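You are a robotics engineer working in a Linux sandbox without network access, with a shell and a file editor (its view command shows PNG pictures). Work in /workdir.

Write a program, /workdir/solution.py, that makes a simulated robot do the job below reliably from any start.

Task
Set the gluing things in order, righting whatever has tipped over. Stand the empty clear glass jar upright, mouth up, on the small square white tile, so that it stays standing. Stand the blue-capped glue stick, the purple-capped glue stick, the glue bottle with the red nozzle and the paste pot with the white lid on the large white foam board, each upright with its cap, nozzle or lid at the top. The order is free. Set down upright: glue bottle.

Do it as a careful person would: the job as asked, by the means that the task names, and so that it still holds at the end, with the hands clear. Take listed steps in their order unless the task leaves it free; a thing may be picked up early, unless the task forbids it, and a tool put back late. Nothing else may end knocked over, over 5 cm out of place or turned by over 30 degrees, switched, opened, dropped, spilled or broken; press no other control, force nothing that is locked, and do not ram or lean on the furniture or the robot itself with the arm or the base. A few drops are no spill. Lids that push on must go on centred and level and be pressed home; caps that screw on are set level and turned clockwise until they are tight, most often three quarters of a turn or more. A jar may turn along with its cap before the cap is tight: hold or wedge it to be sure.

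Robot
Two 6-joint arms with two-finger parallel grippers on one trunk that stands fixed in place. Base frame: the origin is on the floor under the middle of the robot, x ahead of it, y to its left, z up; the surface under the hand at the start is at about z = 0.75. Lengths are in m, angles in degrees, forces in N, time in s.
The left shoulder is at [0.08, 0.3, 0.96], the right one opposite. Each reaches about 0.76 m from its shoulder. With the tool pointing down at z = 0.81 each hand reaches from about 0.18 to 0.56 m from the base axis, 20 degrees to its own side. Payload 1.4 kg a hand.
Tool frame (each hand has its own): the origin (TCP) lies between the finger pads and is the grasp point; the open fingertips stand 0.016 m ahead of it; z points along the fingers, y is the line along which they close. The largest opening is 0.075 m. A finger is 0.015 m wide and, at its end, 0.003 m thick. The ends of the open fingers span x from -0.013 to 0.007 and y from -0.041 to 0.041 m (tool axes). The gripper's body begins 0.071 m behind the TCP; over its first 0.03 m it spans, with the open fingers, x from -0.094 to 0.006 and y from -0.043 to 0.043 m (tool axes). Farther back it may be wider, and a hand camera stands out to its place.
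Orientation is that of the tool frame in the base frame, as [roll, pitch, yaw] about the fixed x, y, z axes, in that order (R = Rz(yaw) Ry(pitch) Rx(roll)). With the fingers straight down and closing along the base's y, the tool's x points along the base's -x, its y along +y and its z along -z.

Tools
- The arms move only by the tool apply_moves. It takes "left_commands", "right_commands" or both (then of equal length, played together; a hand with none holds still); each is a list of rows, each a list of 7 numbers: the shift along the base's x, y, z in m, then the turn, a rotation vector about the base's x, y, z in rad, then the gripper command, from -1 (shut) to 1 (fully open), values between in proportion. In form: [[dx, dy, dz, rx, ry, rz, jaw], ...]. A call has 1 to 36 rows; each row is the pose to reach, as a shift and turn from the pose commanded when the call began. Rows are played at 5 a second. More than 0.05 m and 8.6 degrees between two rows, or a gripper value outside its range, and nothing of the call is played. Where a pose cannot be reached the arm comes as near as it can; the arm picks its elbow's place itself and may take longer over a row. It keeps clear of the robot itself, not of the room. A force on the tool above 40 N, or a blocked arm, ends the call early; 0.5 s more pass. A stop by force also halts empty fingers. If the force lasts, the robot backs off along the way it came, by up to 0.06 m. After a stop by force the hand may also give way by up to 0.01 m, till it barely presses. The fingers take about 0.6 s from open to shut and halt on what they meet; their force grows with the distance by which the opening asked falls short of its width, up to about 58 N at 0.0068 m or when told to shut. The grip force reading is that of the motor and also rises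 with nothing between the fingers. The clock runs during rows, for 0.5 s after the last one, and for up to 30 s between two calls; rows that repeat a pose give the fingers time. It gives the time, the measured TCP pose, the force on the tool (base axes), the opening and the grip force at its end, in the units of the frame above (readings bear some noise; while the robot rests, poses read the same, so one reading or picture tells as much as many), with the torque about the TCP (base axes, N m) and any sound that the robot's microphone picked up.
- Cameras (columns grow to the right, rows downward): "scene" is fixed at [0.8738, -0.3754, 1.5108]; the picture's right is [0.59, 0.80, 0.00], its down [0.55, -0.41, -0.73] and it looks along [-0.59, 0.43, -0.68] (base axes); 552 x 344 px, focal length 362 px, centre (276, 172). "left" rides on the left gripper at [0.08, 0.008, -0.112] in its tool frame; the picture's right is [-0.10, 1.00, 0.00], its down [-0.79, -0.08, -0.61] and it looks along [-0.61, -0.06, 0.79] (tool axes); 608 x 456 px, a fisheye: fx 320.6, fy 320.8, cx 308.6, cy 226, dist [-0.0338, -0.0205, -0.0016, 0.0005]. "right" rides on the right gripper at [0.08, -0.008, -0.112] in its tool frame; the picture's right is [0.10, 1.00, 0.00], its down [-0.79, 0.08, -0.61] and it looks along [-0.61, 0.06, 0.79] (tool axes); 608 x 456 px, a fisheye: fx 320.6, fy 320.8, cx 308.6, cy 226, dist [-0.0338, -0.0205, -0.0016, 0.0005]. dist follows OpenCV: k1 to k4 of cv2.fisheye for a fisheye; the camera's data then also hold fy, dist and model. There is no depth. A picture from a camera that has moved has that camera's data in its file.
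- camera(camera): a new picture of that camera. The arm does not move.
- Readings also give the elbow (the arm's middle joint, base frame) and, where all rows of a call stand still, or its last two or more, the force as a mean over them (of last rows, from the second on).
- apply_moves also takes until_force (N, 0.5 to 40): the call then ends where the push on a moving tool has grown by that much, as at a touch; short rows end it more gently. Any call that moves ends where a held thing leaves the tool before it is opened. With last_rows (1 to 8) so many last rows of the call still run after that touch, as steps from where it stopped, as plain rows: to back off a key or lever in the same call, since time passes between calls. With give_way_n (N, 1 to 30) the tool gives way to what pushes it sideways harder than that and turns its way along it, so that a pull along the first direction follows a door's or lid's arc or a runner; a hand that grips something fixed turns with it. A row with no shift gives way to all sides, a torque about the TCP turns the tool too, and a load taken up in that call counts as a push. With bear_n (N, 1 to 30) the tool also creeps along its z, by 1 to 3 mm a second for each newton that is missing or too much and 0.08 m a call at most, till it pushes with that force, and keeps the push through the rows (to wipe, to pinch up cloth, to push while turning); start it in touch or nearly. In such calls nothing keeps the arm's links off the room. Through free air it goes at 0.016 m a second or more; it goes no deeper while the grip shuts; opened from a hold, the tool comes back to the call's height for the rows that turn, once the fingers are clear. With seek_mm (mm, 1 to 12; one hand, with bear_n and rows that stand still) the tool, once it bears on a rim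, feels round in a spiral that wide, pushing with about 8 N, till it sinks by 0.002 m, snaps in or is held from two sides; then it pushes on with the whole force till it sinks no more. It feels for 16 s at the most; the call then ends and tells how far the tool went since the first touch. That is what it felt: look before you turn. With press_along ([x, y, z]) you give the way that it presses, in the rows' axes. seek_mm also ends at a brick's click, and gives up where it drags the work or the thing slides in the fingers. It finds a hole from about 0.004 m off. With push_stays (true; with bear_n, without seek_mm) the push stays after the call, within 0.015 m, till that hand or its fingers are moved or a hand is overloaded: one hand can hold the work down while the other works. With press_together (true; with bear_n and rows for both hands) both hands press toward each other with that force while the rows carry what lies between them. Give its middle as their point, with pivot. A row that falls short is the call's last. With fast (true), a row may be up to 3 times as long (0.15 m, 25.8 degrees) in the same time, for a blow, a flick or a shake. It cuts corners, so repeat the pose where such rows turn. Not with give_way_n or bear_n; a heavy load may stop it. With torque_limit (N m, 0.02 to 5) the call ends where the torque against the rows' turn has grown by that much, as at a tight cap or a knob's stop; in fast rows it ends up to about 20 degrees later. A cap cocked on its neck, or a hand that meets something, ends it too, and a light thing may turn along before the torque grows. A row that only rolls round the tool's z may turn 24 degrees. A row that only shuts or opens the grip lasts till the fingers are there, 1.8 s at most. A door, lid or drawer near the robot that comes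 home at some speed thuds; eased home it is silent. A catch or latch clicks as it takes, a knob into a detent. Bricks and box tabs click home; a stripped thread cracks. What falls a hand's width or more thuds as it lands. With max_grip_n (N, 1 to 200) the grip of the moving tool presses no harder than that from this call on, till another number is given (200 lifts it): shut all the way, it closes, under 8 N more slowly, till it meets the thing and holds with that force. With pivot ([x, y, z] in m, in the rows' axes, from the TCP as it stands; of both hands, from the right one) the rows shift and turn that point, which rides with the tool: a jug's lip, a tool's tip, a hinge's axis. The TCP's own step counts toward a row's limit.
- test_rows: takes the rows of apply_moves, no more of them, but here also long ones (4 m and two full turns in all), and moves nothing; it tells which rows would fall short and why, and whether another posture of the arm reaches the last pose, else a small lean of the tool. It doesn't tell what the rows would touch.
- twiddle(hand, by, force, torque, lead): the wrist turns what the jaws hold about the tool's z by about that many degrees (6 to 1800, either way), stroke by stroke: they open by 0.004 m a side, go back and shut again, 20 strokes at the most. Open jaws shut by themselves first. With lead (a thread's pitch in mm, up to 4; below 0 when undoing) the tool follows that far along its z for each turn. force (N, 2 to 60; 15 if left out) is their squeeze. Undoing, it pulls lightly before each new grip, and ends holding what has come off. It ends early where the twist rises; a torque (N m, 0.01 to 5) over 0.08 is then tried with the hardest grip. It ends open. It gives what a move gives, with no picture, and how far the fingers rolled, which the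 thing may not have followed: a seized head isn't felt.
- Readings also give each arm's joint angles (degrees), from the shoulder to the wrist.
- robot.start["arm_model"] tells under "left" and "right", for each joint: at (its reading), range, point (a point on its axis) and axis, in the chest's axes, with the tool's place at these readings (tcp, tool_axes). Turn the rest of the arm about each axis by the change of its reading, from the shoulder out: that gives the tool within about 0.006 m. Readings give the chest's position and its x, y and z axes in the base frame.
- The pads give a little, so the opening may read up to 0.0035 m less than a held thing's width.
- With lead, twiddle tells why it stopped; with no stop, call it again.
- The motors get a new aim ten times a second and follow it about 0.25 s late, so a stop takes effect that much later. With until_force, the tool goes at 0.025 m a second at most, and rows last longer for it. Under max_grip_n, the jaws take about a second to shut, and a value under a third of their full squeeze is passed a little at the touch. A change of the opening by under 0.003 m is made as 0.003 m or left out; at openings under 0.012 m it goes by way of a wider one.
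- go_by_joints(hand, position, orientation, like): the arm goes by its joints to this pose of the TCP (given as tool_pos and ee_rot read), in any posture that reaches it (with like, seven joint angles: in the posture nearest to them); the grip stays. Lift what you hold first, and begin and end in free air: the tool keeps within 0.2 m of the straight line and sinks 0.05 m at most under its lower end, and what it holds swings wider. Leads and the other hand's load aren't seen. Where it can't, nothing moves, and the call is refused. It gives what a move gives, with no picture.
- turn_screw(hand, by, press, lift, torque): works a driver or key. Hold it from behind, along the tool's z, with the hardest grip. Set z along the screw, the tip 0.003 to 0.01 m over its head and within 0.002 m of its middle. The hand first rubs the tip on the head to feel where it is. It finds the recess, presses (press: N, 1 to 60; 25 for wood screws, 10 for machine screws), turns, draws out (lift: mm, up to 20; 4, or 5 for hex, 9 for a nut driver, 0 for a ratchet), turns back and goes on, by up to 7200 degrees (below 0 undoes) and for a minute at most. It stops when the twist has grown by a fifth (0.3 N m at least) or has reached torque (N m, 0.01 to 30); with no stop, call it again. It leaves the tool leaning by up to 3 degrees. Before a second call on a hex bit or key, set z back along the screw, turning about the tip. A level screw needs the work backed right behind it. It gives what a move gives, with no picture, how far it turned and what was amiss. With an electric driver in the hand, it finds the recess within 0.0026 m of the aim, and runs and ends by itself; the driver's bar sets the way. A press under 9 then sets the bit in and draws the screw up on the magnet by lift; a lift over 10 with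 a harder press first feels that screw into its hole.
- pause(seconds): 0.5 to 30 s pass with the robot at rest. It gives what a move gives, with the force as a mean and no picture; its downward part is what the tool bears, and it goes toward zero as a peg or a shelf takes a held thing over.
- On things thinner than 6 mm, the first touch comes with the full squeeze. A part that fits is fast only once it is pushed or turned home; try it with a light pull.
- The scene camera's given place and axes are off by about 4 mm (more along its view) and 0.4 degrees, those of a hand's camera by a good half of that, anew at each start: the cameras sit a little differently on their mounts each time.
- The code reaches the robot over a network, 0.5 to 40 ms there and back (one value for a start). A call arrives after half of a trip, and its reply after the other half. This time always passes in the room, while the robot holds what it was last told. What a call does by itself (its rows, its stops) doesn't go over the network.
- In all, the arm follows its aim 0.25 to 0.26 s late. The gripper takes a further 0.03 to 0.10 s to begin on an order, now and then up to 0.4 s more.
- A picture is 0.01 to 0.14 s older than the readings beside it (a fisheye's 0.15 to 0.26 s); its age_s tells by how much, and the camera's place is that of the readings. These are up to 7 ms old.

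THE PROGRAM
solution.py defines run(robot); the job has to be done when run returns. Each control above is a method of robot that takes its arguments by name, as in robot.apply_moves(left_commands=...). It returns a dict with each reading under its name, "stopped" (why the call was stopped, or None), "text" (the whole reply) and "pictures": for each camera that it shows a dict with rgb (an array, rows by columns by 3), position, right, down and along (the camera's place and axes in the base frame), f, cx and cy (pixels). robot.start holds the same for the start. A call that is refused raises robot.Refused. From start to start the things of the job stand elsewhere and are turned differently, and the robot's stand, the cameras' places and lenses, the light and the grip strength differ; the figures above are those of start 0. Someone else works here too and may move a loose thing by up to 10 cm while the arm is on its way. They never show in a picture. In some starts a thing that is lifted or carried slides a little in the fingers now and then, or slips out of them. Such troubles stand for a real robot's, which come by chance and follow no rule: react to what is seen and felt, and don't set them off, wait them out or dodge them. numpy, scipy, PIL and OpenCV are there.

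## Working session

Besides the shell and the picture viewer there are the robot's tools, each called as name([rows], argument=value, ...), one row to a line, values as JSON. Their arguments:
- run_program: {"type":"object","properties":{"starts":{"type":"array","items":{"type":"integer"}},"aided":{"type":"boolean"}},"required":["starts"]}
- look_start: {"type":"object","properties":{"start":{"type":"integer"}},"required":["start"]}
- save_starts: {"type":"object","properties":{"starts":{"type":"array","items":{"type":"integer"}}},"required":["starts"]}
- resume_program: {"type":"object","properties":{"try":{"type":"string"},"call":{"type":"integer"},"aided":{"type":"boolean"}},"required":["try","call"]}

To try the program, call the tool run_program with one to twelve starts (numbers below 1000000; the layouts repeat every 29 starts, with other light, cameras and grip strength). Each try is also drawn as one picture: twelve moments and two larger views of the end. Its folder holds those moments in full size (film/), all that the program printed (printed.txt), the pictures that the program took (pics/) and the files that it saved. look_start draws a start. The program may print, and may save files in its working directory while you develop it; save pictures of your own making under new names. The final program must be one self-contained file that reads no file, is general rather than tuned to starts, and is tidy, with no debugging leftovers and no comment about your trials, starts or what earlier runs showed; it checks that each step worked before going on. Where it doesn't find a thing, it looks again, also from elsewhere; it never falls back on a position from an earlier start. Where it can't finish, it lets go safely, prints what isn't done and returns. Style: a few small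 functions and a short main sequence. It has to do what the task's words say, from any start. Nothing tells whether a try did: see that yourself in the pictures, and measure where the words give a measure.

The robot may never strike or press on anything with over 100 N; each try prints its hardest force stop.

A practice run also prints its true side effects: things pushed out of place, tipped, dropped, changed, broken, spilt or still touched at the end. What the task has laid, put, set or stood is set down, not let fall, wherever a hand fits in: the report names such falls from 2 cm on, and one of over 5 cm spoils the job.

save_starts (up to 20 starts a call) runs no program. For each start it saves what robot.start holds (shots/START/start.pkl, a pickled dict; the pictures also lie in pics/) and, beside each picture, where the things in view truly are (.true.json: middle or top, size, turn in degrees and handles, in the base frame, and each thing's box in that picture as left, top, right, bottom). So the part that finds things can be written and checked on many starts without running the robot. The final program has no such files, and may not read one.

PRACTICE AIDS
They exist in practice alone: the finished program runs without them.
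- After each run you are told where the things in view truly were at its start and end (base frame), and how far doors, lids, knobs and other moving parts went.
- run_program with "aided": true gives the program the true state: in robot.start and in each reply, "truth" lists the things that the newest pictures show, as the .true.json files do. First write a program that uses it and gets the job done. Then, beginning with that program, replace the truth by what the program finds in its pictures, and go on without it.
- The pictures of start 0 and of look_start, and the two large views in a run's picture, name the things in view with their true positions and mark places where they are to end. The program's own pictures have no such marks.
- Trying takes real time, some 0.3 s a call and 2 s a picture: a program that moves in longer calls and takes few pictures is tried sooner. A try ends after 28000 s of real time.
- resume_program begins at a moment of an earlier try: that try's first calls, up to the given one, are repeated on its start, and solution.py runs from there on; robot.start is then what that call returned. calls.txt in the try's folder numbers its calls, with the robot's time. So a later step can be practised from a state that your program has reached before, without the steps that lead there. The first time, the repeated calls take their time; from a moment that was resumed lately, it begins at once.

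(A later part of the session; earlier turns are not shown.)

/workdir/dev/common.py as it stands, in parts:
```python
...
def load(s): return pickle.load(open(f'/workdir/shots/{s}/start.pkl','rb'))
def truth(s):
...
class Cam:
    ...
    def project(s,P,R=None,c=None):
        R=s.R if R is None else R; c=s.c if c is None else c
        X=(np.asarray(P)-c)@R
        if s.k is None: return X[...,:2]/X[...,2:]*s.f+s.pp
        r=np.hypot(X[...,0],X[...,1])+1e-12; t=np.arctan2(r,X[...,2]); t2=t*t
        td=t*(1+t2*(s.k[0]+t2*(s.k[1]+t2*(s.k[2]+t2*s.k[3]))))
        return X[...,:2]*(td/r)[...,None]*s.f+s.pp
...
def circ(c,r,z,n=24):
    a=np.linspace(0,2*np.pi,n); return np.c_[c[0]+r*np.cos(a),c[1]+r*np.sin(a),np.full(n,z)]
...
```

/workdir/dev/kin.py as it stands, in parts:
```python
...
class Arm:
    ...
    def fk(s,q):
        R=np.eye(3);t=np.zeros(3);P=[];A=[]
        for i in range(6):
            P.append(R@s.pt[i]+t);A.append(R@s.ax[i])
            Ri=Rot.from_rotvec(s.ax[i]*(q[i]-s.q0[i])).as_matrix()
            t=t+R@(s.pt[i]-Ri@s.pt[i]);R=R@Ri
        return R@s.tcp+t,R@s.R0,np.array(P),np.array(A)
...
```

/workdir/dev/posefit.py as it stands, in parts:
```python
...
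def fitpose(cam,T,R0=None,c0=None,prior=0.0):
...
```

```bash
cd /workdir
cat > solution.py <<'E'
import time, pickle, numpy as np
from scipy.spatial.transform import Rotation as Rot
def tool(psi,p,r=0):
    return Rot.from_euler('ZYX',[psi,-p,r],degrees=True).as_matrix()@np.diag([-1.,1,-1])
def run(robot):
    out=[]
    def shot(side,pos,psi,p,roll):
        try:
            r=robot.go_by_joints(hand=side,position=[float(x) for x in pos],orientation=[float(x) for x in Rot.from_matrix(tool(psi,p,roll)).as_euler('xyz',degrees=True)])
        except robot.Refused as e:
            return
        r=robot.pause(seconds=0.6)
        out.append(dict(side=side,cmd=(pos,psi,p,roll),r={k:v for k,v in r.items() if k not in('truth','pictures')},scene=robot.camera(camera='scene')['pictures']['scene'],pic=robot.camera(camera=side)['pictures'][side]))
    robot.go_by_joints(hand='left',position=[0.25,0.55,1.0],orientation=[180,0,-130])
    robot.go_by_joints(hand='right',position=[0.35,-0.3,1.05],orientation=[180,0,180])
    R0=tool(25,100)
    for pitch,psi in ((100,25),(60,25),(110,-20),(70,70),(30,25),(120,70),(60,-30)):
        for roll in (-100,-60,-25,0,25,60,100):
            R=tool(psi,pitch)@Rot.from_euler('z',roll,degrees=True).as_matrix()
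            pos=np.array([0.46,-0.12,1.14])+0.1*R[:,2]+0.044*R[:,0]
            e=Rot.from_matrix(R@np.diag([-1.,1,-1])).as_euler('ZYX',degrees=True)
            shot('right',pos,e[0],-e[1],e[2])
    print(len(out))
    pickle.dump((robot.start,out),open('cal.pkl','wb'))
E
```

```text
(no output)
```

run_program(starts=[12])

```text
start 12: the program crashed; ended at 1 s after 2 calls; force stops 0; side effects: none; picture: runs/005_start12/film.png
truly, at the start (base frame, m): rinsing jar middle [0.541, 0.198, 0.782], turned -89.0 degrees; drip tile middle [0.327, 0.18, 0.753], turned 136.0 degrees; white glue bottle middle [0.467, 0.071, 0.837], turned -169.0 degrees; foam base board top [0.38, -0.223, 0.755], turned -90.0 degrees; glue stick middle [0.53, -0.263, 0.791], turned -90.0 degrees; glue stick middle [0.55, -0.173, 0.791], turned -90.0 degrees; paste pot middle [0.39, -0.023, 0.775], turned -90.0 degrees; paint pot lid middle [0.43, 0.197, 0.797], turned -90.0 degrees; glue stick cap middle [0.53, -0.263, 0.822], turned -90.0 degrees; foam base board middle [0.38, -0.223, 0.752], turned -90.0 degrees; paint pot middle [0.43, 0.197, 0.775], turned -90.0 degrees; blue glue stick knob middle [0.53, -0.263, 0.756], turned to -0.0 degrees (shut 0.0, open 720.0); glue stick cap middle [0.55, -0.173, 0.822], turned -90.0 degrees; paper swim ring middle [0.58, -0.335, 0.75], its own corners [[0.569, -0.324, 0.75], [0.569, -0.346, 0.75], [0.591, -0.346, 0.75], [0.591, -0.324, 0.75]], 100% lying open; paper swim ring middle [0.585, -0.265, 0.75], its own corners [[0.574, -0.254, 0.75], [0.574, -0.276, 0.75], [0.596, -0.276, 0.75], [0.596, -0.254, 0.75]], 100% lying open; purple glue stick knob middle [0.55, -0.173, 0.756], turned to -0.0 degrees (shut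 0.0, open 720.0)
truly, at the end (base frame, m): rinsing jar middle [0.541, 0.198, 0.782], turned -89.0 degrees; drip tile middle [0.327, 0.18, 0.753], turned 136.0 degrees; white glue bottle middle [0.467, 0.071, 0.837], turned -169.0 degrees; foam base board top [0.38, -0.223, 0.755], turned -90.0 degrees; glue stick middle [0.53, -0.263, 0.791], turned -90.0 degrees; glue stick middle [0.55, -0.173, 0.791], turned -90.0 degrees; paste pot middle [0.39, -0.023, 0.775], turned -90.0 degrees; glue stick cap middle [0.53, -0.263, 0.822], turned -90.0 degrees; foam base board middle [0.38, -0.223, 0.752], turned -90.0 degrees; blue glue stick knob middle [0.53, -0.263, 0.756], turned to -0.0 degrees (shut 0.0, open 720.0); glue stick cap middle [0.55, -0.173, 0.822], turned -90.0 degrees; paper swim ring middle [0.58, -0.335, 0.75], its own corners [[0.569, -0.324, 0.75], [0.569, -0.346, 0.75], [0.591, -0.346, 0.75], [0.591, -0.324, 0.75]], 100% lying open; paper swim ring middle [0.585, -0.265, 0.75], its own corners [[0.574, -0.254, 0.75], [0.574, -0.276, 0.75], [0.596, -0.276, 0.75], [0.596, -0.254, 0.75]], 100% lying open; purple glue stick knob middle [0.55, -0.173, 0.756], turned to -0.0 degrees (shut 0.0, open 720.0); wooden parasol stand middle [0.65, -0.295, 0.763], turned -90.0 degrees; paste pot lid middle [0.39, -0.023, 0.797], turned -90.0 degrees
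truly, parts that move: blue glue stick knob turns from 0 (shut) to 720 (open) degrees: -0 at the start, -0 to -0 on the way, -0 at the end; purple glue stick knob turns from 0 (shut) to 720 (open) degrees: -0 at the start, -0 to -0 on the way, -0 at the end
Traceback (most recent call last):
  File "solution.py", line 15, in run
    robot.go_by_joints(hand='right',position=[0.35,-0.3,1.05],orientation=[180,0,180])
    ~~~~~~~~~~~~~~~~~~^^^^^^^^^^^^^^^^^^^^^^^^^^^^^^^^^^^^^^^^^^^^^^^^^^^^^^^^^^^^^^^^
Refused: it found no way there; nothing moved
```

```bash
cd /workdir; sed -i 's/position=\[0.35,-0.3,1.05\],orientation=\[180,0,180\]/position=[0.35,-0.3,1.0],orientation=[180,0,180]/' solution.py
```

```text
(no output)
```

run_program(starts=[12], aided=true)

```text
start 12: the program ran to its end; ended at 72 s after 147 calls; force stops 0; side effects: none; picture: runs/006_start12/film.png
truly, at the start (base frame, m): rinsing jar middle [0.541, 0.198, 0.782], turned -89.0 degrees; drip tile middle [0.327, 0.18, 0.753], turned 136.0 degrees; white glue bottle middle [0.467, 0.071, 0.837], turned -169.0 degrees; foam base board top [0.38, -0.223, 0.755], turned -90.0 degrees; glue stick middle [0.53, -0.263, 0.791], turned -90.0 degrees; glue stick middle [0.55, -0.173, 0.791], turned -90.0 degrees; paste pot middle [0.39, -0.023, 0.775], turned -90.0 degrees; paint pot lid middle [0.43, 0.197, 0.797], turned -90.0 degrees; glue stick cap middle [0.53, -0.263, 0.822], turned -90.0 degrees; foam base board middle [0.38, -0.223, 0.752], turned -90.0 degrees; paint pot middle [0.43, 0.197, 0.775], turned -90.0 degrees; blue glue stick knob middle [0.53, -0.263, 0.756], turned to -0.0 degrees (shut 0.0, open 720.0); glue stick cap middle [0.55, -0.173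, 0.822], turned -90.0 degrees; paper swim ring middle [0.58, -0.335, 0.75], its own corners [[0.569, -0.324, 0.75], [0.569, -0.346, 0.75], [0.591, -0.346, 0.75], [0.591, -0.324, 0.75]], 100% lying open; paper swim ring middle [0.585, -0.265, 0.75], its own corners [[0.574, -0.254, 0.75], [0.574, -0.276, 0.75], [0.596, -0.276, 0.75], [0.596, -0.254, 0.75]], 100% lying open; purple glue stick knob middle [0.55, -0.173, 0.756], turned to -0.0 degrees (shut 0.0, open 720.0)
truly, at the end (base frame, m): rinsing jar middle [0.541, 0.198, 0.782], turned -89.0 degrees; drip tile middle [0.327, 0.18, 0.753], turned 136.0 degrees; white glue bottle middle [0.467, 0.071, 0.837], turned -169.0 degrees; foam base board top [0.38, -0.223, 0.755], turned -90.0 degrees; glue stick middle [0.53, -0.263, 0.791], turned -90.0 degrees; glue stick middle [0.55, -0.173, 0.791], turned -90.0 degrees; paste pot middle [0.39, -0.023, 0.775], turned -90.0 degrees; glue stick cap middle [0.55, -0.173, 0.822], turned -90.0 degrees; glue stick cap middle [0.53, -0.263, 0.822], turned -90.0 degrees; purple glue stick knob middle [0.55, -0.173, 0.756], turned to -0.0 degrees (shut 0.0, open 720.0); paste pot lid middle [0.39, -0.023, 0.797], turned -90.0 degrees; blue glue stick knob middle [0.53, -0.263, 0.756], turned to -0.0 degrees (shut 0.0, open 720.0); paper swim ring middle [0.585, -0.265, 0.75], its own corners [[0.574, -0.254, 0.75], [0.574, -0.276, 0.75], [0.596, -0.276, 0.75], [0.596, -0.254, 0.75]], 100% lying open; paper swim ring middle [0.693, -0.052, 0.75], its own corners [[0.682, -0.041, 0.75], [0.682, -0.063, 0.75], [0.704, -0.063, 0.75], [0.704, -0.041, 0.75]], 100% lying open; paper air bed middle [0.696, -0.048, 0.75], its own corners [[0.68, -0.043, 0.75], [0.686, -0.062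, 0.75], [0.716, -0.051, 0.75], [0.71, -0.033, 0.75]], 100% lying open; foam base board middle [0.38, -0.223, 0.752], turned -90.0 degrees
truly, parts that move: blue glue stick knob turns from 0 (shut) to 720 (open) degrees: -0 at the start, -0 to -0 on the way, -0 at the end; purple glue stick knob turns from 0 (shut) to 720 (open) degrees: -0 at the start, -0 to -0 on the way, -0 at the end; black binder clip upper wire turns from 0 (shut) to 160 (open) degrees: -0 at the start, -0 to -0 on the way, -0 at the end
32
```

```bash
cd /workdir/dev; cat > carve.py <<'E'
from common import *
from kin import *
st,out=pickle.load(open('../runs/006_start12/cal.pkl','rb'))
arm=Arm(st,'right');dq=np.radians([-0.8,-1.8,2.,-2.3,-1.8,1.6])
g=np.mgrid[-0.14:0.13:0.003,-0.12:0.12:0.003,-0.26:0.03:0.003];P=g.reshape(3,-1).T
votes=np.zeros(len(P));ims=[]
for o in out:
    cam=Cam(o['scene']);q=np.radians(np.array(o['r']['right_joint angles'])[[0,1,3,4,5,6]])
    p,R,_,_=arm.fk(q+dq)
    uv=np.round(cam.project(p+P@R.T)).astype(int);ok=(uv[:,0]>=0)&(uv[:,0]<552)&(uv[:,1]>=0)&(uv[:,1]<344)
    bright=cv2.erode((cam.rgb.max(2)>125).astype(np.uint8),np.ones((3,3)))
    votes[ok]+=bright[uv[ok,1],uv[ok,0]]
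    c=np.round(cam.project(p-0.1*R[:,2]-0.03*R[:,0])).astype(int);im=cv2.copyMakeBorder(cam.rgb[:,:,::-1],100,100,100,100,0)
    im=(255*(im/255.)**0.6).astype(np.uint8)
    ims.append(cv2.resize(im[c[1]:c[1]+200,c[0]:c[0]+200],None,fx=1.6,fy=1.6))
cv2.imwrite('../view/hand.png',np.vstack([np.hstack(ims[::2][i*4:i*4+4]) for i in range(3)]))
V=(votes<=1).reshape(g.shape[1:])
for k in range(V.shape[2]-1,-1,-4):
    if V[:,:,k].any():
        rows=[]
        for i in range(0,V.shape[0],6):
            j=np.nonzero(V[i:i+6,:,k].any(0))[0]
            if len(j): rows.append('%d:%d..%d'%(g[0,i,0,0]*1e3+8,g[1,0,j[0],0]*1e3,g[1,0,j[-1],0]*1e3))
        print('z %d'%(g[2,0,0,k]*1e3),' '.join(rows))
E
python3 carve.py
```

```text
z 4 -6:-41..48 12:-35..-35
z -8 -24:-45..51 -6:-41..51 12:-38..-35
z -20 -42:-45..48 -24:-50..56 -6:-45..56 12:-41..54
z -32 -60:-38..56 -42:-53..60 -24:-53..63 -6:-53..60 12:-47..60
z -44 -78:-56..60 -60:-60..66 -42:-60..63 -24:-56..69 -6:-56..66 12:-53..63
z -55 -96:-56..63 -78:-63..66 -60:-63..66 -42:-63..72 -24:-63..66 -6:-60..66 12:-56..66
z -68 -96:-23..56 -78:-38..69 -60:-32..75 -42:-60..75 -24:-56..60 -6:-56..42 12:-38..26
z -80 -96:-20..24 -78:-35..54 -60:-38..56 -42:-38..63 -24:-38..66 -6:-41..42 12:-20..39
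z -92 -96:-17..18 -78:-30..48 -60:-35..39 -42:-38..39 -24:-38..30 -6:-26..21
z -104 -96:-20..21 -78:-38..42 -60:-38..48 -42:-38..56 -24:-38..56 -6:-35..39 12:-17..24
z -115 -96:-17..24 -78:-30..54 -60:-45..72 -42:-38..87 -24:-35..93 -6:-26..87 12:-17..66 29:-8..9 47:-8..3 66:-2..3 83:-15..0 102:-8..0
z -128 -96:0..0 -78:-23..39 -60:-38..69 -42:-38..102 -24:-35..99 -6:-5..96 12:84..84 29:30..30 83:-8..6
z -140 -42:75..102 -24:54..63 -6:24..93 12:30..90
z -152 -60:84..90 -42:90..99 -6:78..78 12:51..96
z -164 -60:78..87 -42:45..99 -24:9..99 -6:-2..87 12:66..87
z -176 -78:-17..42 -60:-30..75 -42:-32..78 -24:-30..78 -6:-17..69
z -188 -78:-17..26 -60:-26..66 -42:-26..69 -24:-23..66 -6:-5..63
z -200 -78:-11..42 -60:-23..66 -42:-30..66 -24:-23..66 -6:-5..60
z -212 -78:-8..36 -60:-23..54 -42:-26..56 -24:-20..54 -6:0..51
z -224 -60:-20..36 -42:-23..54 -24:-17..51 -6:0..45
z -236 -60:-11..-8 -42:-15..-5
```

View /workdir/view/hand.png

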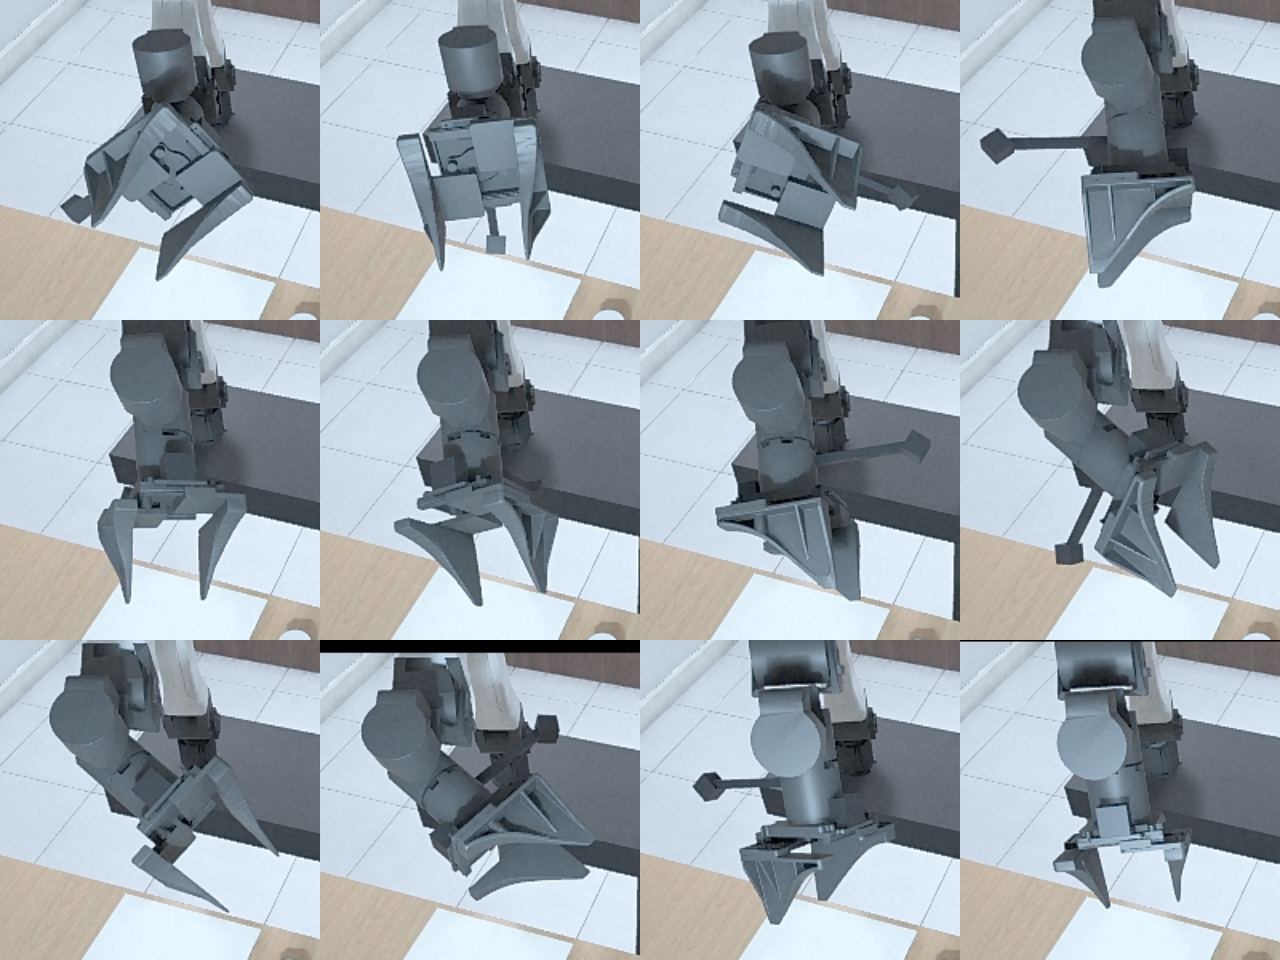

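```bash
cd /workdir/dev; cat > carve2.py <<'E'
from common import *
from kin import *
st,out=pickle.load(open('../runs/006_start12/cal.pkl','rb'))
arm=Arm(st,'right');dq=np.radians([-0.8,-1.8,2.,-2.3,-1.8,1.6])
prof=[(0.007,0.016,.041),(-0.013,0.016,.041),(-0.035,-0.02,.052),(-0.06,-0.04,.058),(-0.097,-0.047,.06),(-0.097,-0.071,.062),(0.007,-0.071,.062),(0.007,0.016,.041)]
ims=[]
for i in (6,12,8,20,22,3):
    o=out[i]
    cam=Cam(o['scene']);q=np.radians(np.array(o['r']['right_joint angles'])[[0,1,3,4,5,6]])
    p,R,J,_=arm.fk(q+dq)
    c=np.round(cam.project(p-0.1*R[:,2]-0.03*R[:,0])).astype(int);im=cv2.copyMakeBorder(cam.rgb[:,:,::-1],100,100,100,100,0)
    im=(255*(im/255.)**0.6).astype(np.uint8)
    im=cv2.resize(im[c[1]+20:c[1]+180,c[0]+20:c[0]+180],None,fx=3,fy=3,interpolation=cv2.INTER_CUBIC)
    def draw(P,col): cv2.polylines(im,[np.int32(((cam.project(p+np.array(P)@R.T)-c+80+.5)*3-.5)*16)],False,col,1,cv2.LINE_AA,4)
    for s in(1,-1): draw([(x,s*y,z) for x,z,y in prof],(0,0,255) if s>0 else (0,255,255))
    for z in(-.09,-.13,-.166,-.2): draw(circ((-.044,0),0.032,z),(0,255,0))
    draw(circ((.09,-.008),0.016,-.122),(255,0,255));draw([(.09,-.008,-.122),(-.02,0,-.112)],(255,0,255))
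    ims.append(im)
cv2.imwrite('../view/hand.png',np.vstack([np.hstack(ims[i*3:i*3+3]) for i in range(2)]))
E
python3 carve2.py
```

```text
(no output)
```

View /workdir/view/hand.png

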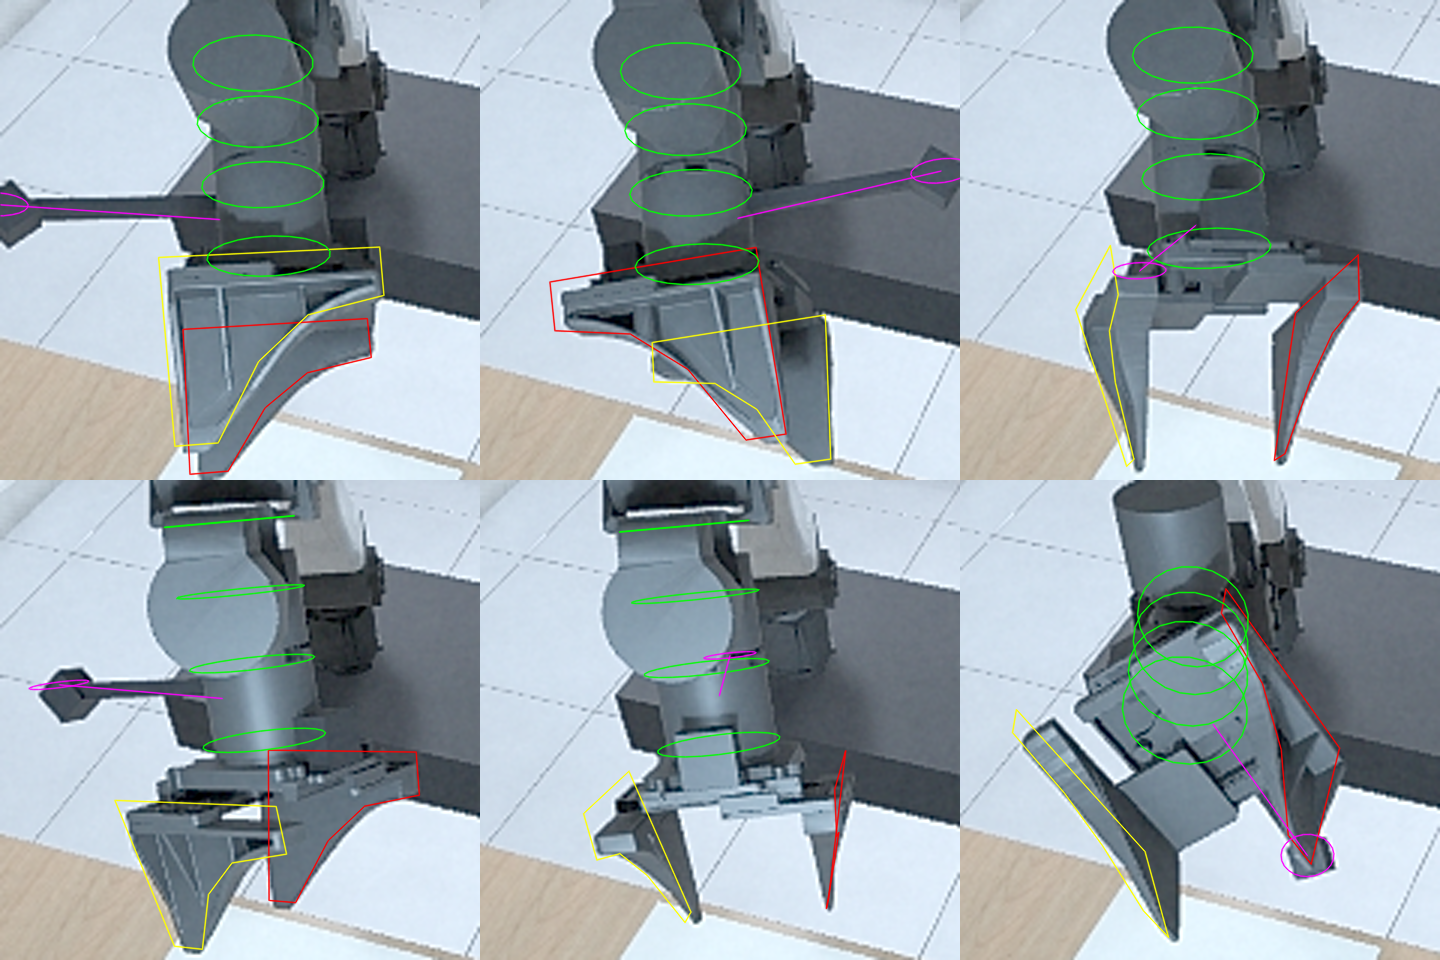

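```bash
cd /workdir/dev
cat > colour.py <<'E'
from common import *
np.set_printoptions(precision=2,suppress=True,linewidth=200)
S={}
ims=[]
for s in range(40):
    st=load(s);T=truth(s);cam=Cam(st['pictures']['scene'])
    L=np.log(cv2.GaussianBlur(cam.rgb.astype(np.float32),(0,0),0.8)+4)
    F=np.dstack([L[...,0]-L[...,1],L[...,2]-L[...,1],L[...,1]])
    g=np.mgrid[0.3:0.75:0.01,-0.4:0.4:0.01].reshape(2,-1).T;uv=np.round(cam.project(np.c_[g,np.full(len(g),.75)])).astype(int)
    uv=uv[(uv[:,0]>=0)&(uv[:,0]<552)&(uv[:,1]>=0)&(uv[:,1]<344)]
    f=F[uv[:,1],uv[:,0]];f=f[(f[:,0]-f[:,1]>0.25)&(f[:,2]>4)];w=np.median(f,0);S.setdefault('wood',[]).append(w);S.setdefault('woodsd',[]).append(1.48*np.median(abs(f-w),0))
    d=json.load(open(f'/workdir/shots/{s}/pics/000_scene.true.json'))
    for t in d['things']:
        if 'box' not in t: continue
        b=t['box'];x,y=(b[0]+b[2])//2,(b[1]+b[3])//2;n=t['name'];r=4 if n=='rinsing jar' else 1
        if n=='white glue bottle':
            x,y=np.round(cam.project(np.array(t['centre'])+[0,0,0.055])-cam.project(t['centre'])+[x,y]).astype(int)
        f=np.median(F[y-r:y+r+1,x-r:x+r+1].reshape(-1,3),0)-w
        if n=='glue stick cap': n+=' blue' if f[0]<-0.5 else ' purple'
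        S.setdefault(n,[]).append(f)
    if s in(1,4,9,10,14,21,22,26):
        G=F-w;ims.append(np.clip(np.dstack([128+G[...,1]*400,128+G[...,2]*120,128+G[...,0]*600]),0,255).astype(np.uint8))
for k,v in S.items():
    v=np.array(v)
    if len(v)>8: print(k,len(v),np.percentile(v,3,axis=0),np.median(v,0),np.percentile(v,97,axis=0))
st,out=pickle.load(open('../runs/004_start0/cal.pkl','rb'))
cv2.imwrite('../view/col.png',np.vstack([np.hstack(ims[i*3:i*3+3]) for i in range(2)]))
E
python3 colour.py
cat > selfcal.py <<'E'
from posefit import *
from kin import *
import itertools,time
np.set_printoptions(precision=1,suppress=True,linewidth=200)
def rays(cam,uv):
    x=(uv-cam.pp)/cam.f;td=np.linalg.norm(x,axis=1)+1e-9;t=td.copy()
    for _ in range(8): t2=t*t;t=td/(1+t2*(cam.k[0]+t2*(cam.k[1]+t2*(cam.k[2]+t2*cam.k[3]))))
    return np.c_[x*(np.sin(t)/td)[:,None],np.cos(t)]
def calib(arm,shots,side):
    sift=cv2.SIFT_create(1500,contrastThreshold=0.01);V=[]
    for o in shots:
        cam=Cam(o['pic']);g=cv2.cvtColor(cam.rgb,cv2.COLOR_RGB2GRAY)
        m=np.zeros(g.shape,np.uint8);cv2.circle(m,(308,226),300,255,-1)
        cv2.fillPoly(m,[np.array([(238,165),(238,305),(378,305),(378,165),(400,165),(530,310),(440,456),(170,456),(90,310),(218,165)])],0)
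        k,d=sift.detectAndCompute(g,m)
        q=np.radians(np.array(o['r'][side+'_joint angles'])[[0,1,3,4,5,6]]);p,Rt,P,A=arm.fk(q)
        V.append((cam,rays(cam,np.array([x.pt for x in k])),d,p,Rt,P,A))
    M=[]
    for i,j in itertools.combinations(range(len(V)),2):
        m=[(a.queryIdx,a.trainIdx) for a,b in cv2.BFMatcher().knnMatch(V[i][2],V[j][2],k=2) if a.distance<0.72*b.distance]
        m=np.array(m).reshape(-1,2);M.append((i,j,V[i][1][m[:,0]],V[j][1][m[:,1]]))
    def poses(x):
        o=[]
        for cam,_,_,p,Rt,P,A in V:
            w=x[:6]@A+Rt@x[9:12];t=x[:6]@np.cross(A,cam.c-P)+Rt@x[6:9]
            o.append((Rot.from_rotvec(w).as_matrix()@cam.R,cam.c+t,x[:6]@np.cross(A,p-P)))
        return o
    def epi(x):
        O=poses(x);r=[];z=[]
        for i,j,a,b in M:
            a=a@O[i][0].T;b=b@O[j][0].T;t=O[j][1]-O[i][1]
            na=np.cross(t,a);nb=np.cross(t,b)
            r.append((na*b).sum(1)/np.sqrt((na**2).sum(1)+(nb**2).sum(1))*320)
            ab=np.cross(a,b);s=(nb*ab).sum(1)/(ab**2).sum(1)
            z.append(np.where((a[:,2]<-.5)&(np.linalg.norm(ab,axis=1)>.12),(O[i][1][2]+s*a[:,2]-0.7505)*1e3,99))
        return np.concatenate(r),np.concatenate(z),np.array([o[2] for o in O])
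    x=np.zeros(12)
    for sc in (8,4,2,1,.7,.7):
        r,z,_=epi(x);w=1/(1+(r/sc)**2)/sc;wz=(abs(r)<2*sc)*(abs(z)<90)/(1+(z/(2*sc))**2)/(3*sc)*(sc<3)
        def res(x):
            r,z,t=epi(x);return np.r_[r*w*.3,z*wz*.3,x[:6]*57.3/2,x[6:9]*1e3/2,x[9:]*57.3/.25,t.mean(0)*1e3/4]
        x=least_squares(res,x,x_scale=0.01).x
    r,z,_=epi(x)
    return x,(abs(r)<1.5).sum(),len(r),((abs(r)<1.5)&(abs(z)<3)).sum()
if __name__=='__main__':
  for s in (0,8,12):
    st,out=pickle.load(open(f'../runs/004_start{s}/cal.pkl','rb'))
    for side,idx,test in(('right',[0,3,7,9,12],[4,5,8,10]),('right',[0,2,3,5,7,8,10,13],[4,5,8,10]),('left',[15,16,17,19,20,21],[19,20,21])):
        arm=Arm(st,side);t0=time.time()
        x,a,b,c=calib(arm,[out[i] for i in idx],side)
        E=[]
        for i in test:
            o=out[i];cam=Cam(o['pic']);(R,cc),m,n=fitpose(cam,st['truth'])
            q=np.radians(np.array(o['r'][side+'_joint angles'])[[0,1,3,4,5,6]]);p,Rt,P,A=arm.fk(q)
            w=x[:6]@A+Rt@x[9:12];t=x[:6]@np.cross(A,cam.c-P)+Rt@x[6:9]
            E.append(np.r_[(Rot.from_matrix(R@cam.R.T).as_rotvec()-w)*57.3,(cc-cam.c-t)*1e3])
        print(s,side,np.degrees(x[:6]),x[6:9]*1e3,a,b,c,'err',np.mean(E,0),np.std(E,0),'%.1fs'%(time.time()-t0))
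E
python3 selfcal.py
```

```text
wood 40 [ 0.11 -0.26  4.82] [ 0.15 -0.2   4.96] [ 0.18 -0.16  5.17]
woodsd 40 [0.02 0.01 0.08] [0.03 0.03 0.12] [0.04 0.04 0.21]
rinsing jar 40 [-0.13 -0.03 -0.15] [-0.06  0.   -0.04] [-0.04  0.08  0.11]
drip tile 40 [-0.28  0.21  0.32] [-0.23  0.25  0.4 ] [-0.16  0.29  0.52]
white glue bottle 40 [ 0.92  0.16 -1.55] [ 1.13  0.21 -1.23] [ 1.27  0.28 -0.88]
glue stick 80 [-0.23  0.15 -0.09] [-0.17  0.22  0.31] [-0.06  0.29  0.45]
paste pot 40 [-0.31  0.15 -1.07] [-0.21  0.24 -0.1 ] [1.09 0.28 0.19]
paint pot lid 37 [-1.31 -0.6  -0.02] [-1.2  -0.54  0.04] [-0.85 -0.43  0.18]
paint pot 36 [-1.2  -0.56 -0.51] [-0.73 -0.18 -0.27] [-0.44  0.05  0.03]
glue stick cap blue 38 [-0.83  0.72 -0.76] [-0.77  0.83 -0.38] [-0.55  0.92 -0.25]
foam base board 38 [-0.24  0.19  0.31] [-0.19  0.22  0.4 ] [-0.17  0.27  0.56]
glue stick cap purple 42 [-0.29  0.75 -0.97] [ 0.27  1.07 -0.7 ] [ 0.32  1.17 -0.51]
paper swim ring 50 [-0.25 -0.07 -0.09] [-0.03  0.03  0.07] [0.05 0.2  0.33]
wooden parasol stand 10 [-0.01 -0.37 -0.75] [ 0.05 -0.2  -0.22] [ 0.17 -0.1   0.21]
paste pot lid 11 [-0.25  0.23  0.25] [-0.23  0.25  0.3 ] [-0.16  0.26  0.39]
blue glue stick knob 10 [-0.27  0.22 -0.51] [-0.23  0.32 -0.17] [-0.12  0.41  0.05]
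0 right [-0.5 -0.2  0.3 -0.4 -0.8  1.4] [ 0.   1.2 -0.7] 369 618 47 err [-0.4 -0.6  0.1  0.9  0.2 -2. ] [0.1 0.2 0.2 1.5 0.4 1.2] 1.3s
0 right [-0.5 -0.1  0.5 -0.5 -0.6  1.7] [ 0.3  1.9 -1.1] 1123 1716 101 err [-0.2 -0.6  0.3  1.6 -0.8 -1.3] [0.1 0.2 0.2 1.2 0.9 1.2] 1.3s
0 left [0.9 0.1 0.4 0.5 2.5 1.3] [ 1.4 -0.4 -1.5] 817 1282 4 err [ 0.8 -1.3  0.5  1.2 -4.8 -2.2] [0.2 0.4 0.2 2.1 1.9 0.2] 1.0s
8 right [-0.1 -0.2  0.3 -0.8 -0.5 -1. ] [-0.   1.1  0.1] 529 806 50 err [-0.4 -1.   0.8  0.6  1.7 -4.2] [0.2 0.2 0.2 1.2 1.9 1.9] 0.8s
8 right [ 0.2 -0.4  0.5 -1.3  0.1 -1.2] [ 0.1  1.3 -0.7] 1366 2042 181 err [-0.  -0.3  0.2  0.4  1.2 -5.1] [0.1 0.2 0.1 1.5 1.5 1.3] 1.8s
8 left [-0.9 -0.5  0.5 -1.6 -1.8  3. ] [-0.9  1.4 -0.9] 626 1063 5 err [ -0.9  -1.5   1.  -12.   -2.7  -2.2] [0.1 0.4 0.1 1.5 0.5 1.7] 1.2s
12 right [-0.9 -0.2  0.1 -0.5 -1.5  2. ] [ 0.2 -0.8 -0.9] 273 516 29 err [ 0.5 -1.5  0.4 -4.1 -1.3 -0.9] [0.1 0.2 0.1 0.8 0.6 1.5] 0.7s
12 right [-0.9 -0.6  0.3 -1.4 -1.5  1.9] [ 0.8 -0.9 -1.1] 955 1633 69 err [ 0.5 -0.4  0.2 -4.6 -1.1 -0.1] [0.1 0.2 0.1 0.6 0.7 1. ] 1.8s
12 left [-0.6  0.1  0.1  0.8 -0.5  3.4] [ 1.7 -0.6 -1.4] 800 1361 1 err [ 0.9 -0.1 -0.1  2.6 -1.9 -4.5] [0.4 0.1 0.4 0.9 2.7 0.6] 1.0s
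```

View /workdir/view/col.png

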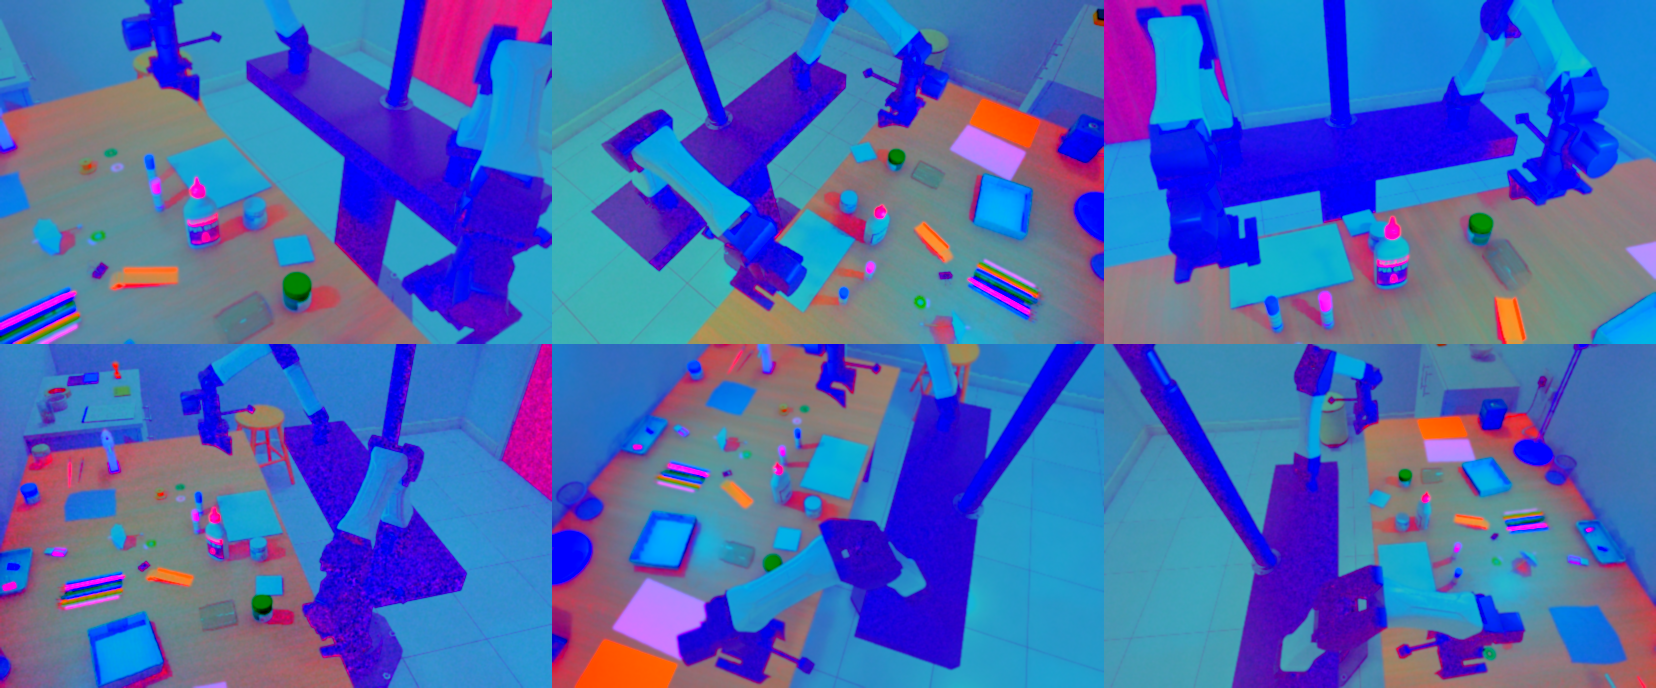

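```bash
cd /workdir/dev
cat > look.py <<'E'
from common import *
rows=[]
for s,i in((0,17),(8,18),(12,15),(8,19)):
    st,out=pickle.load(open(f'../runs/004_start{s}/cal.pkl','rb'))
    rgb=out[i]['pic']['rgb'][0:300,130:560]
    L=np.log(cv2.GaussianBlur(rgb.astype(np.float32),(0,0),1.0)+4)
    F=np.dstack([L[...,0]-L[...,1],L[...,2]-L[...,1],L[...,1]]);f=F.reshape(-1,3);f=f[(f[:,0]-f[:,1]>0.2)&(f[:,2]>4)];w=np.median(f,0);print(w);G=F-w
    g=lambda a:cv2.cvtColor(np.clip(a,0,255).astype(np.uint8),cv2.COLOR_GRAY2BGR)
    rows.append(np.hstack([rgb[:,:,::-1],g(100-(G[...,0]+0.8*G[...,1])*1200),g(60+(G[...,1]-G[...,0])*300),g(128+G[...,2]*250)]))
cv2.imwrite('../view/col.png',np.vstack(rows))
E
python3 look.py
```

```text
[ 0.14298105 -0.16991496  5.0274653 ]
[ 0.14830303 -0.21334553  4.9090223 ]
[ 0.13025141 -0.154181    4.8845396 ]
[ 0.15513659 -0.21585369  4.9577556 ]
```

View /workdir/view/col.png

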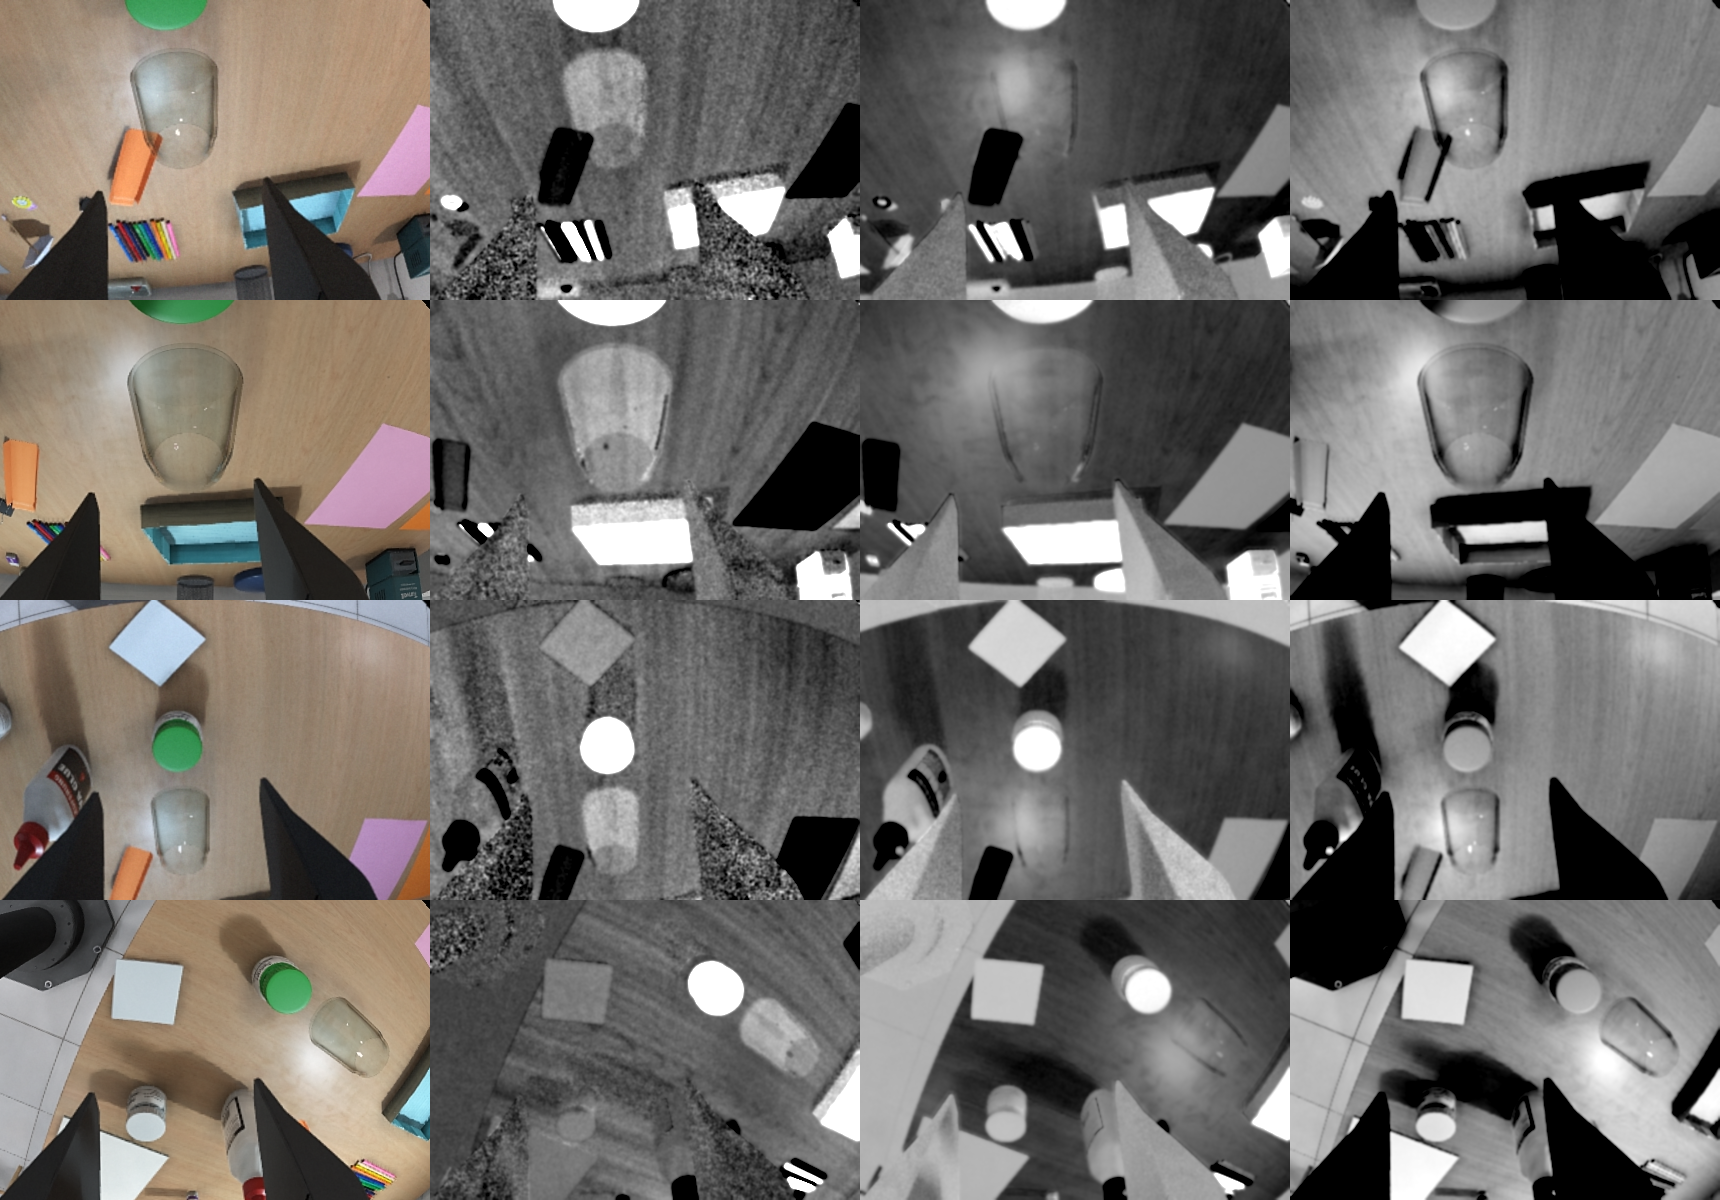

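```bash
cd /workdir/dev; cat > shapes.py <<'E'
from posefit import *
def slab(cam,R,c,centre,axis,half,lo,hi,wide=None,res=0.0004):
    centre=np.array(centre);d=centre-c;side=np.cross(axis,d);side/=np.linalg.norm(side)
    a,b=np.meshgrid(np.arange(-half,half,res),np.arange(hi,lo,-res))
    uv=cam.project(centre+a[...,None]*side+b[...,None]*np.array(axis),R,c).astype(np.float32)
    im=cv2.remap(cam.rgb[:,:,::-1],uv[...,0],uv[...,1],cv2.INTER_CUBIC);im=(255*(im/255.)**0.7).astype(np.uint8)
    for z in np.arange(0,hi,0.01):
        y=int((hi-z)/res);cv2.line(im,(0,y),(12,y),(0,255,255));cv2.putText(im,'%d'%round(z*1e3),(12,y+4),0,.35,(0,255,255));cv2.circle(im,(im.shape[1]//2,y),1,(255,255,0))
        for x in np.arange(-.03,.031,.01): im[y,int((x+half)/res)]=(0,255,0)
    return im,np.degrees(np.arcsin(d@axis/np.linalg.norm(d)))
ims=[]
def add(cam,R,c,t,T):
    n=t['name'];p=np.array(t['centre']);ax=np.array([0,0,1.])
    if n=='rinsing jar': ax=np.array([1,0.0175,-0.017]);p=p-ax*.044
    else: p[2]=.75
    im,e=slab(cam,R,c,p,ax,.045,-.025,.195);cv2.putText(im,'%d y%d'%(e,t['yaw']),(40,15),0,.5,(0,0,255));ims.append(im)
for s,i,n in((12,21,'white glue bottle'),(8,20,'white glue bottle'),(0,5,'white glue bottle'),(0,19,'rinsing jar'),(12,19,'rinsing jar'),(12,20,'paste pot'),(12,5,'paste pot'),(0,5,'glue stick')):
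    st,out=pickle.load(open(f'../runs/004_start{s}/cal.pkl','rb'));cam=Cam(out[i]['pic']);(R,c),_,_=fitpose(cam,st['truth'])
    add(cam,R,c,[t for t in st['truth'] if t['name']==n][0],st['truth'])
row=np.hstack(ims);ims=[]
for s,n in((8,'white glue bottle'),(9,'white glue bottle'),(15,'white glue bottle'),(16,'white glue bottle'),(1,'white glue bottle'),(5,'rinsing jar'),(1,'paste pot'),(9,'glue stick')):
    cam=Cam(load(s)['pictures']['scene']);T=truth(s)
    add(cam,cam.R,cam.c,[t for t in T if t['name']==n][0],T)
cv2.imwrite('../view/shapes.png',np.vstack([row,np.hstack(ims)]))
E
python3 shapes.py
```

```text
(no output)
```

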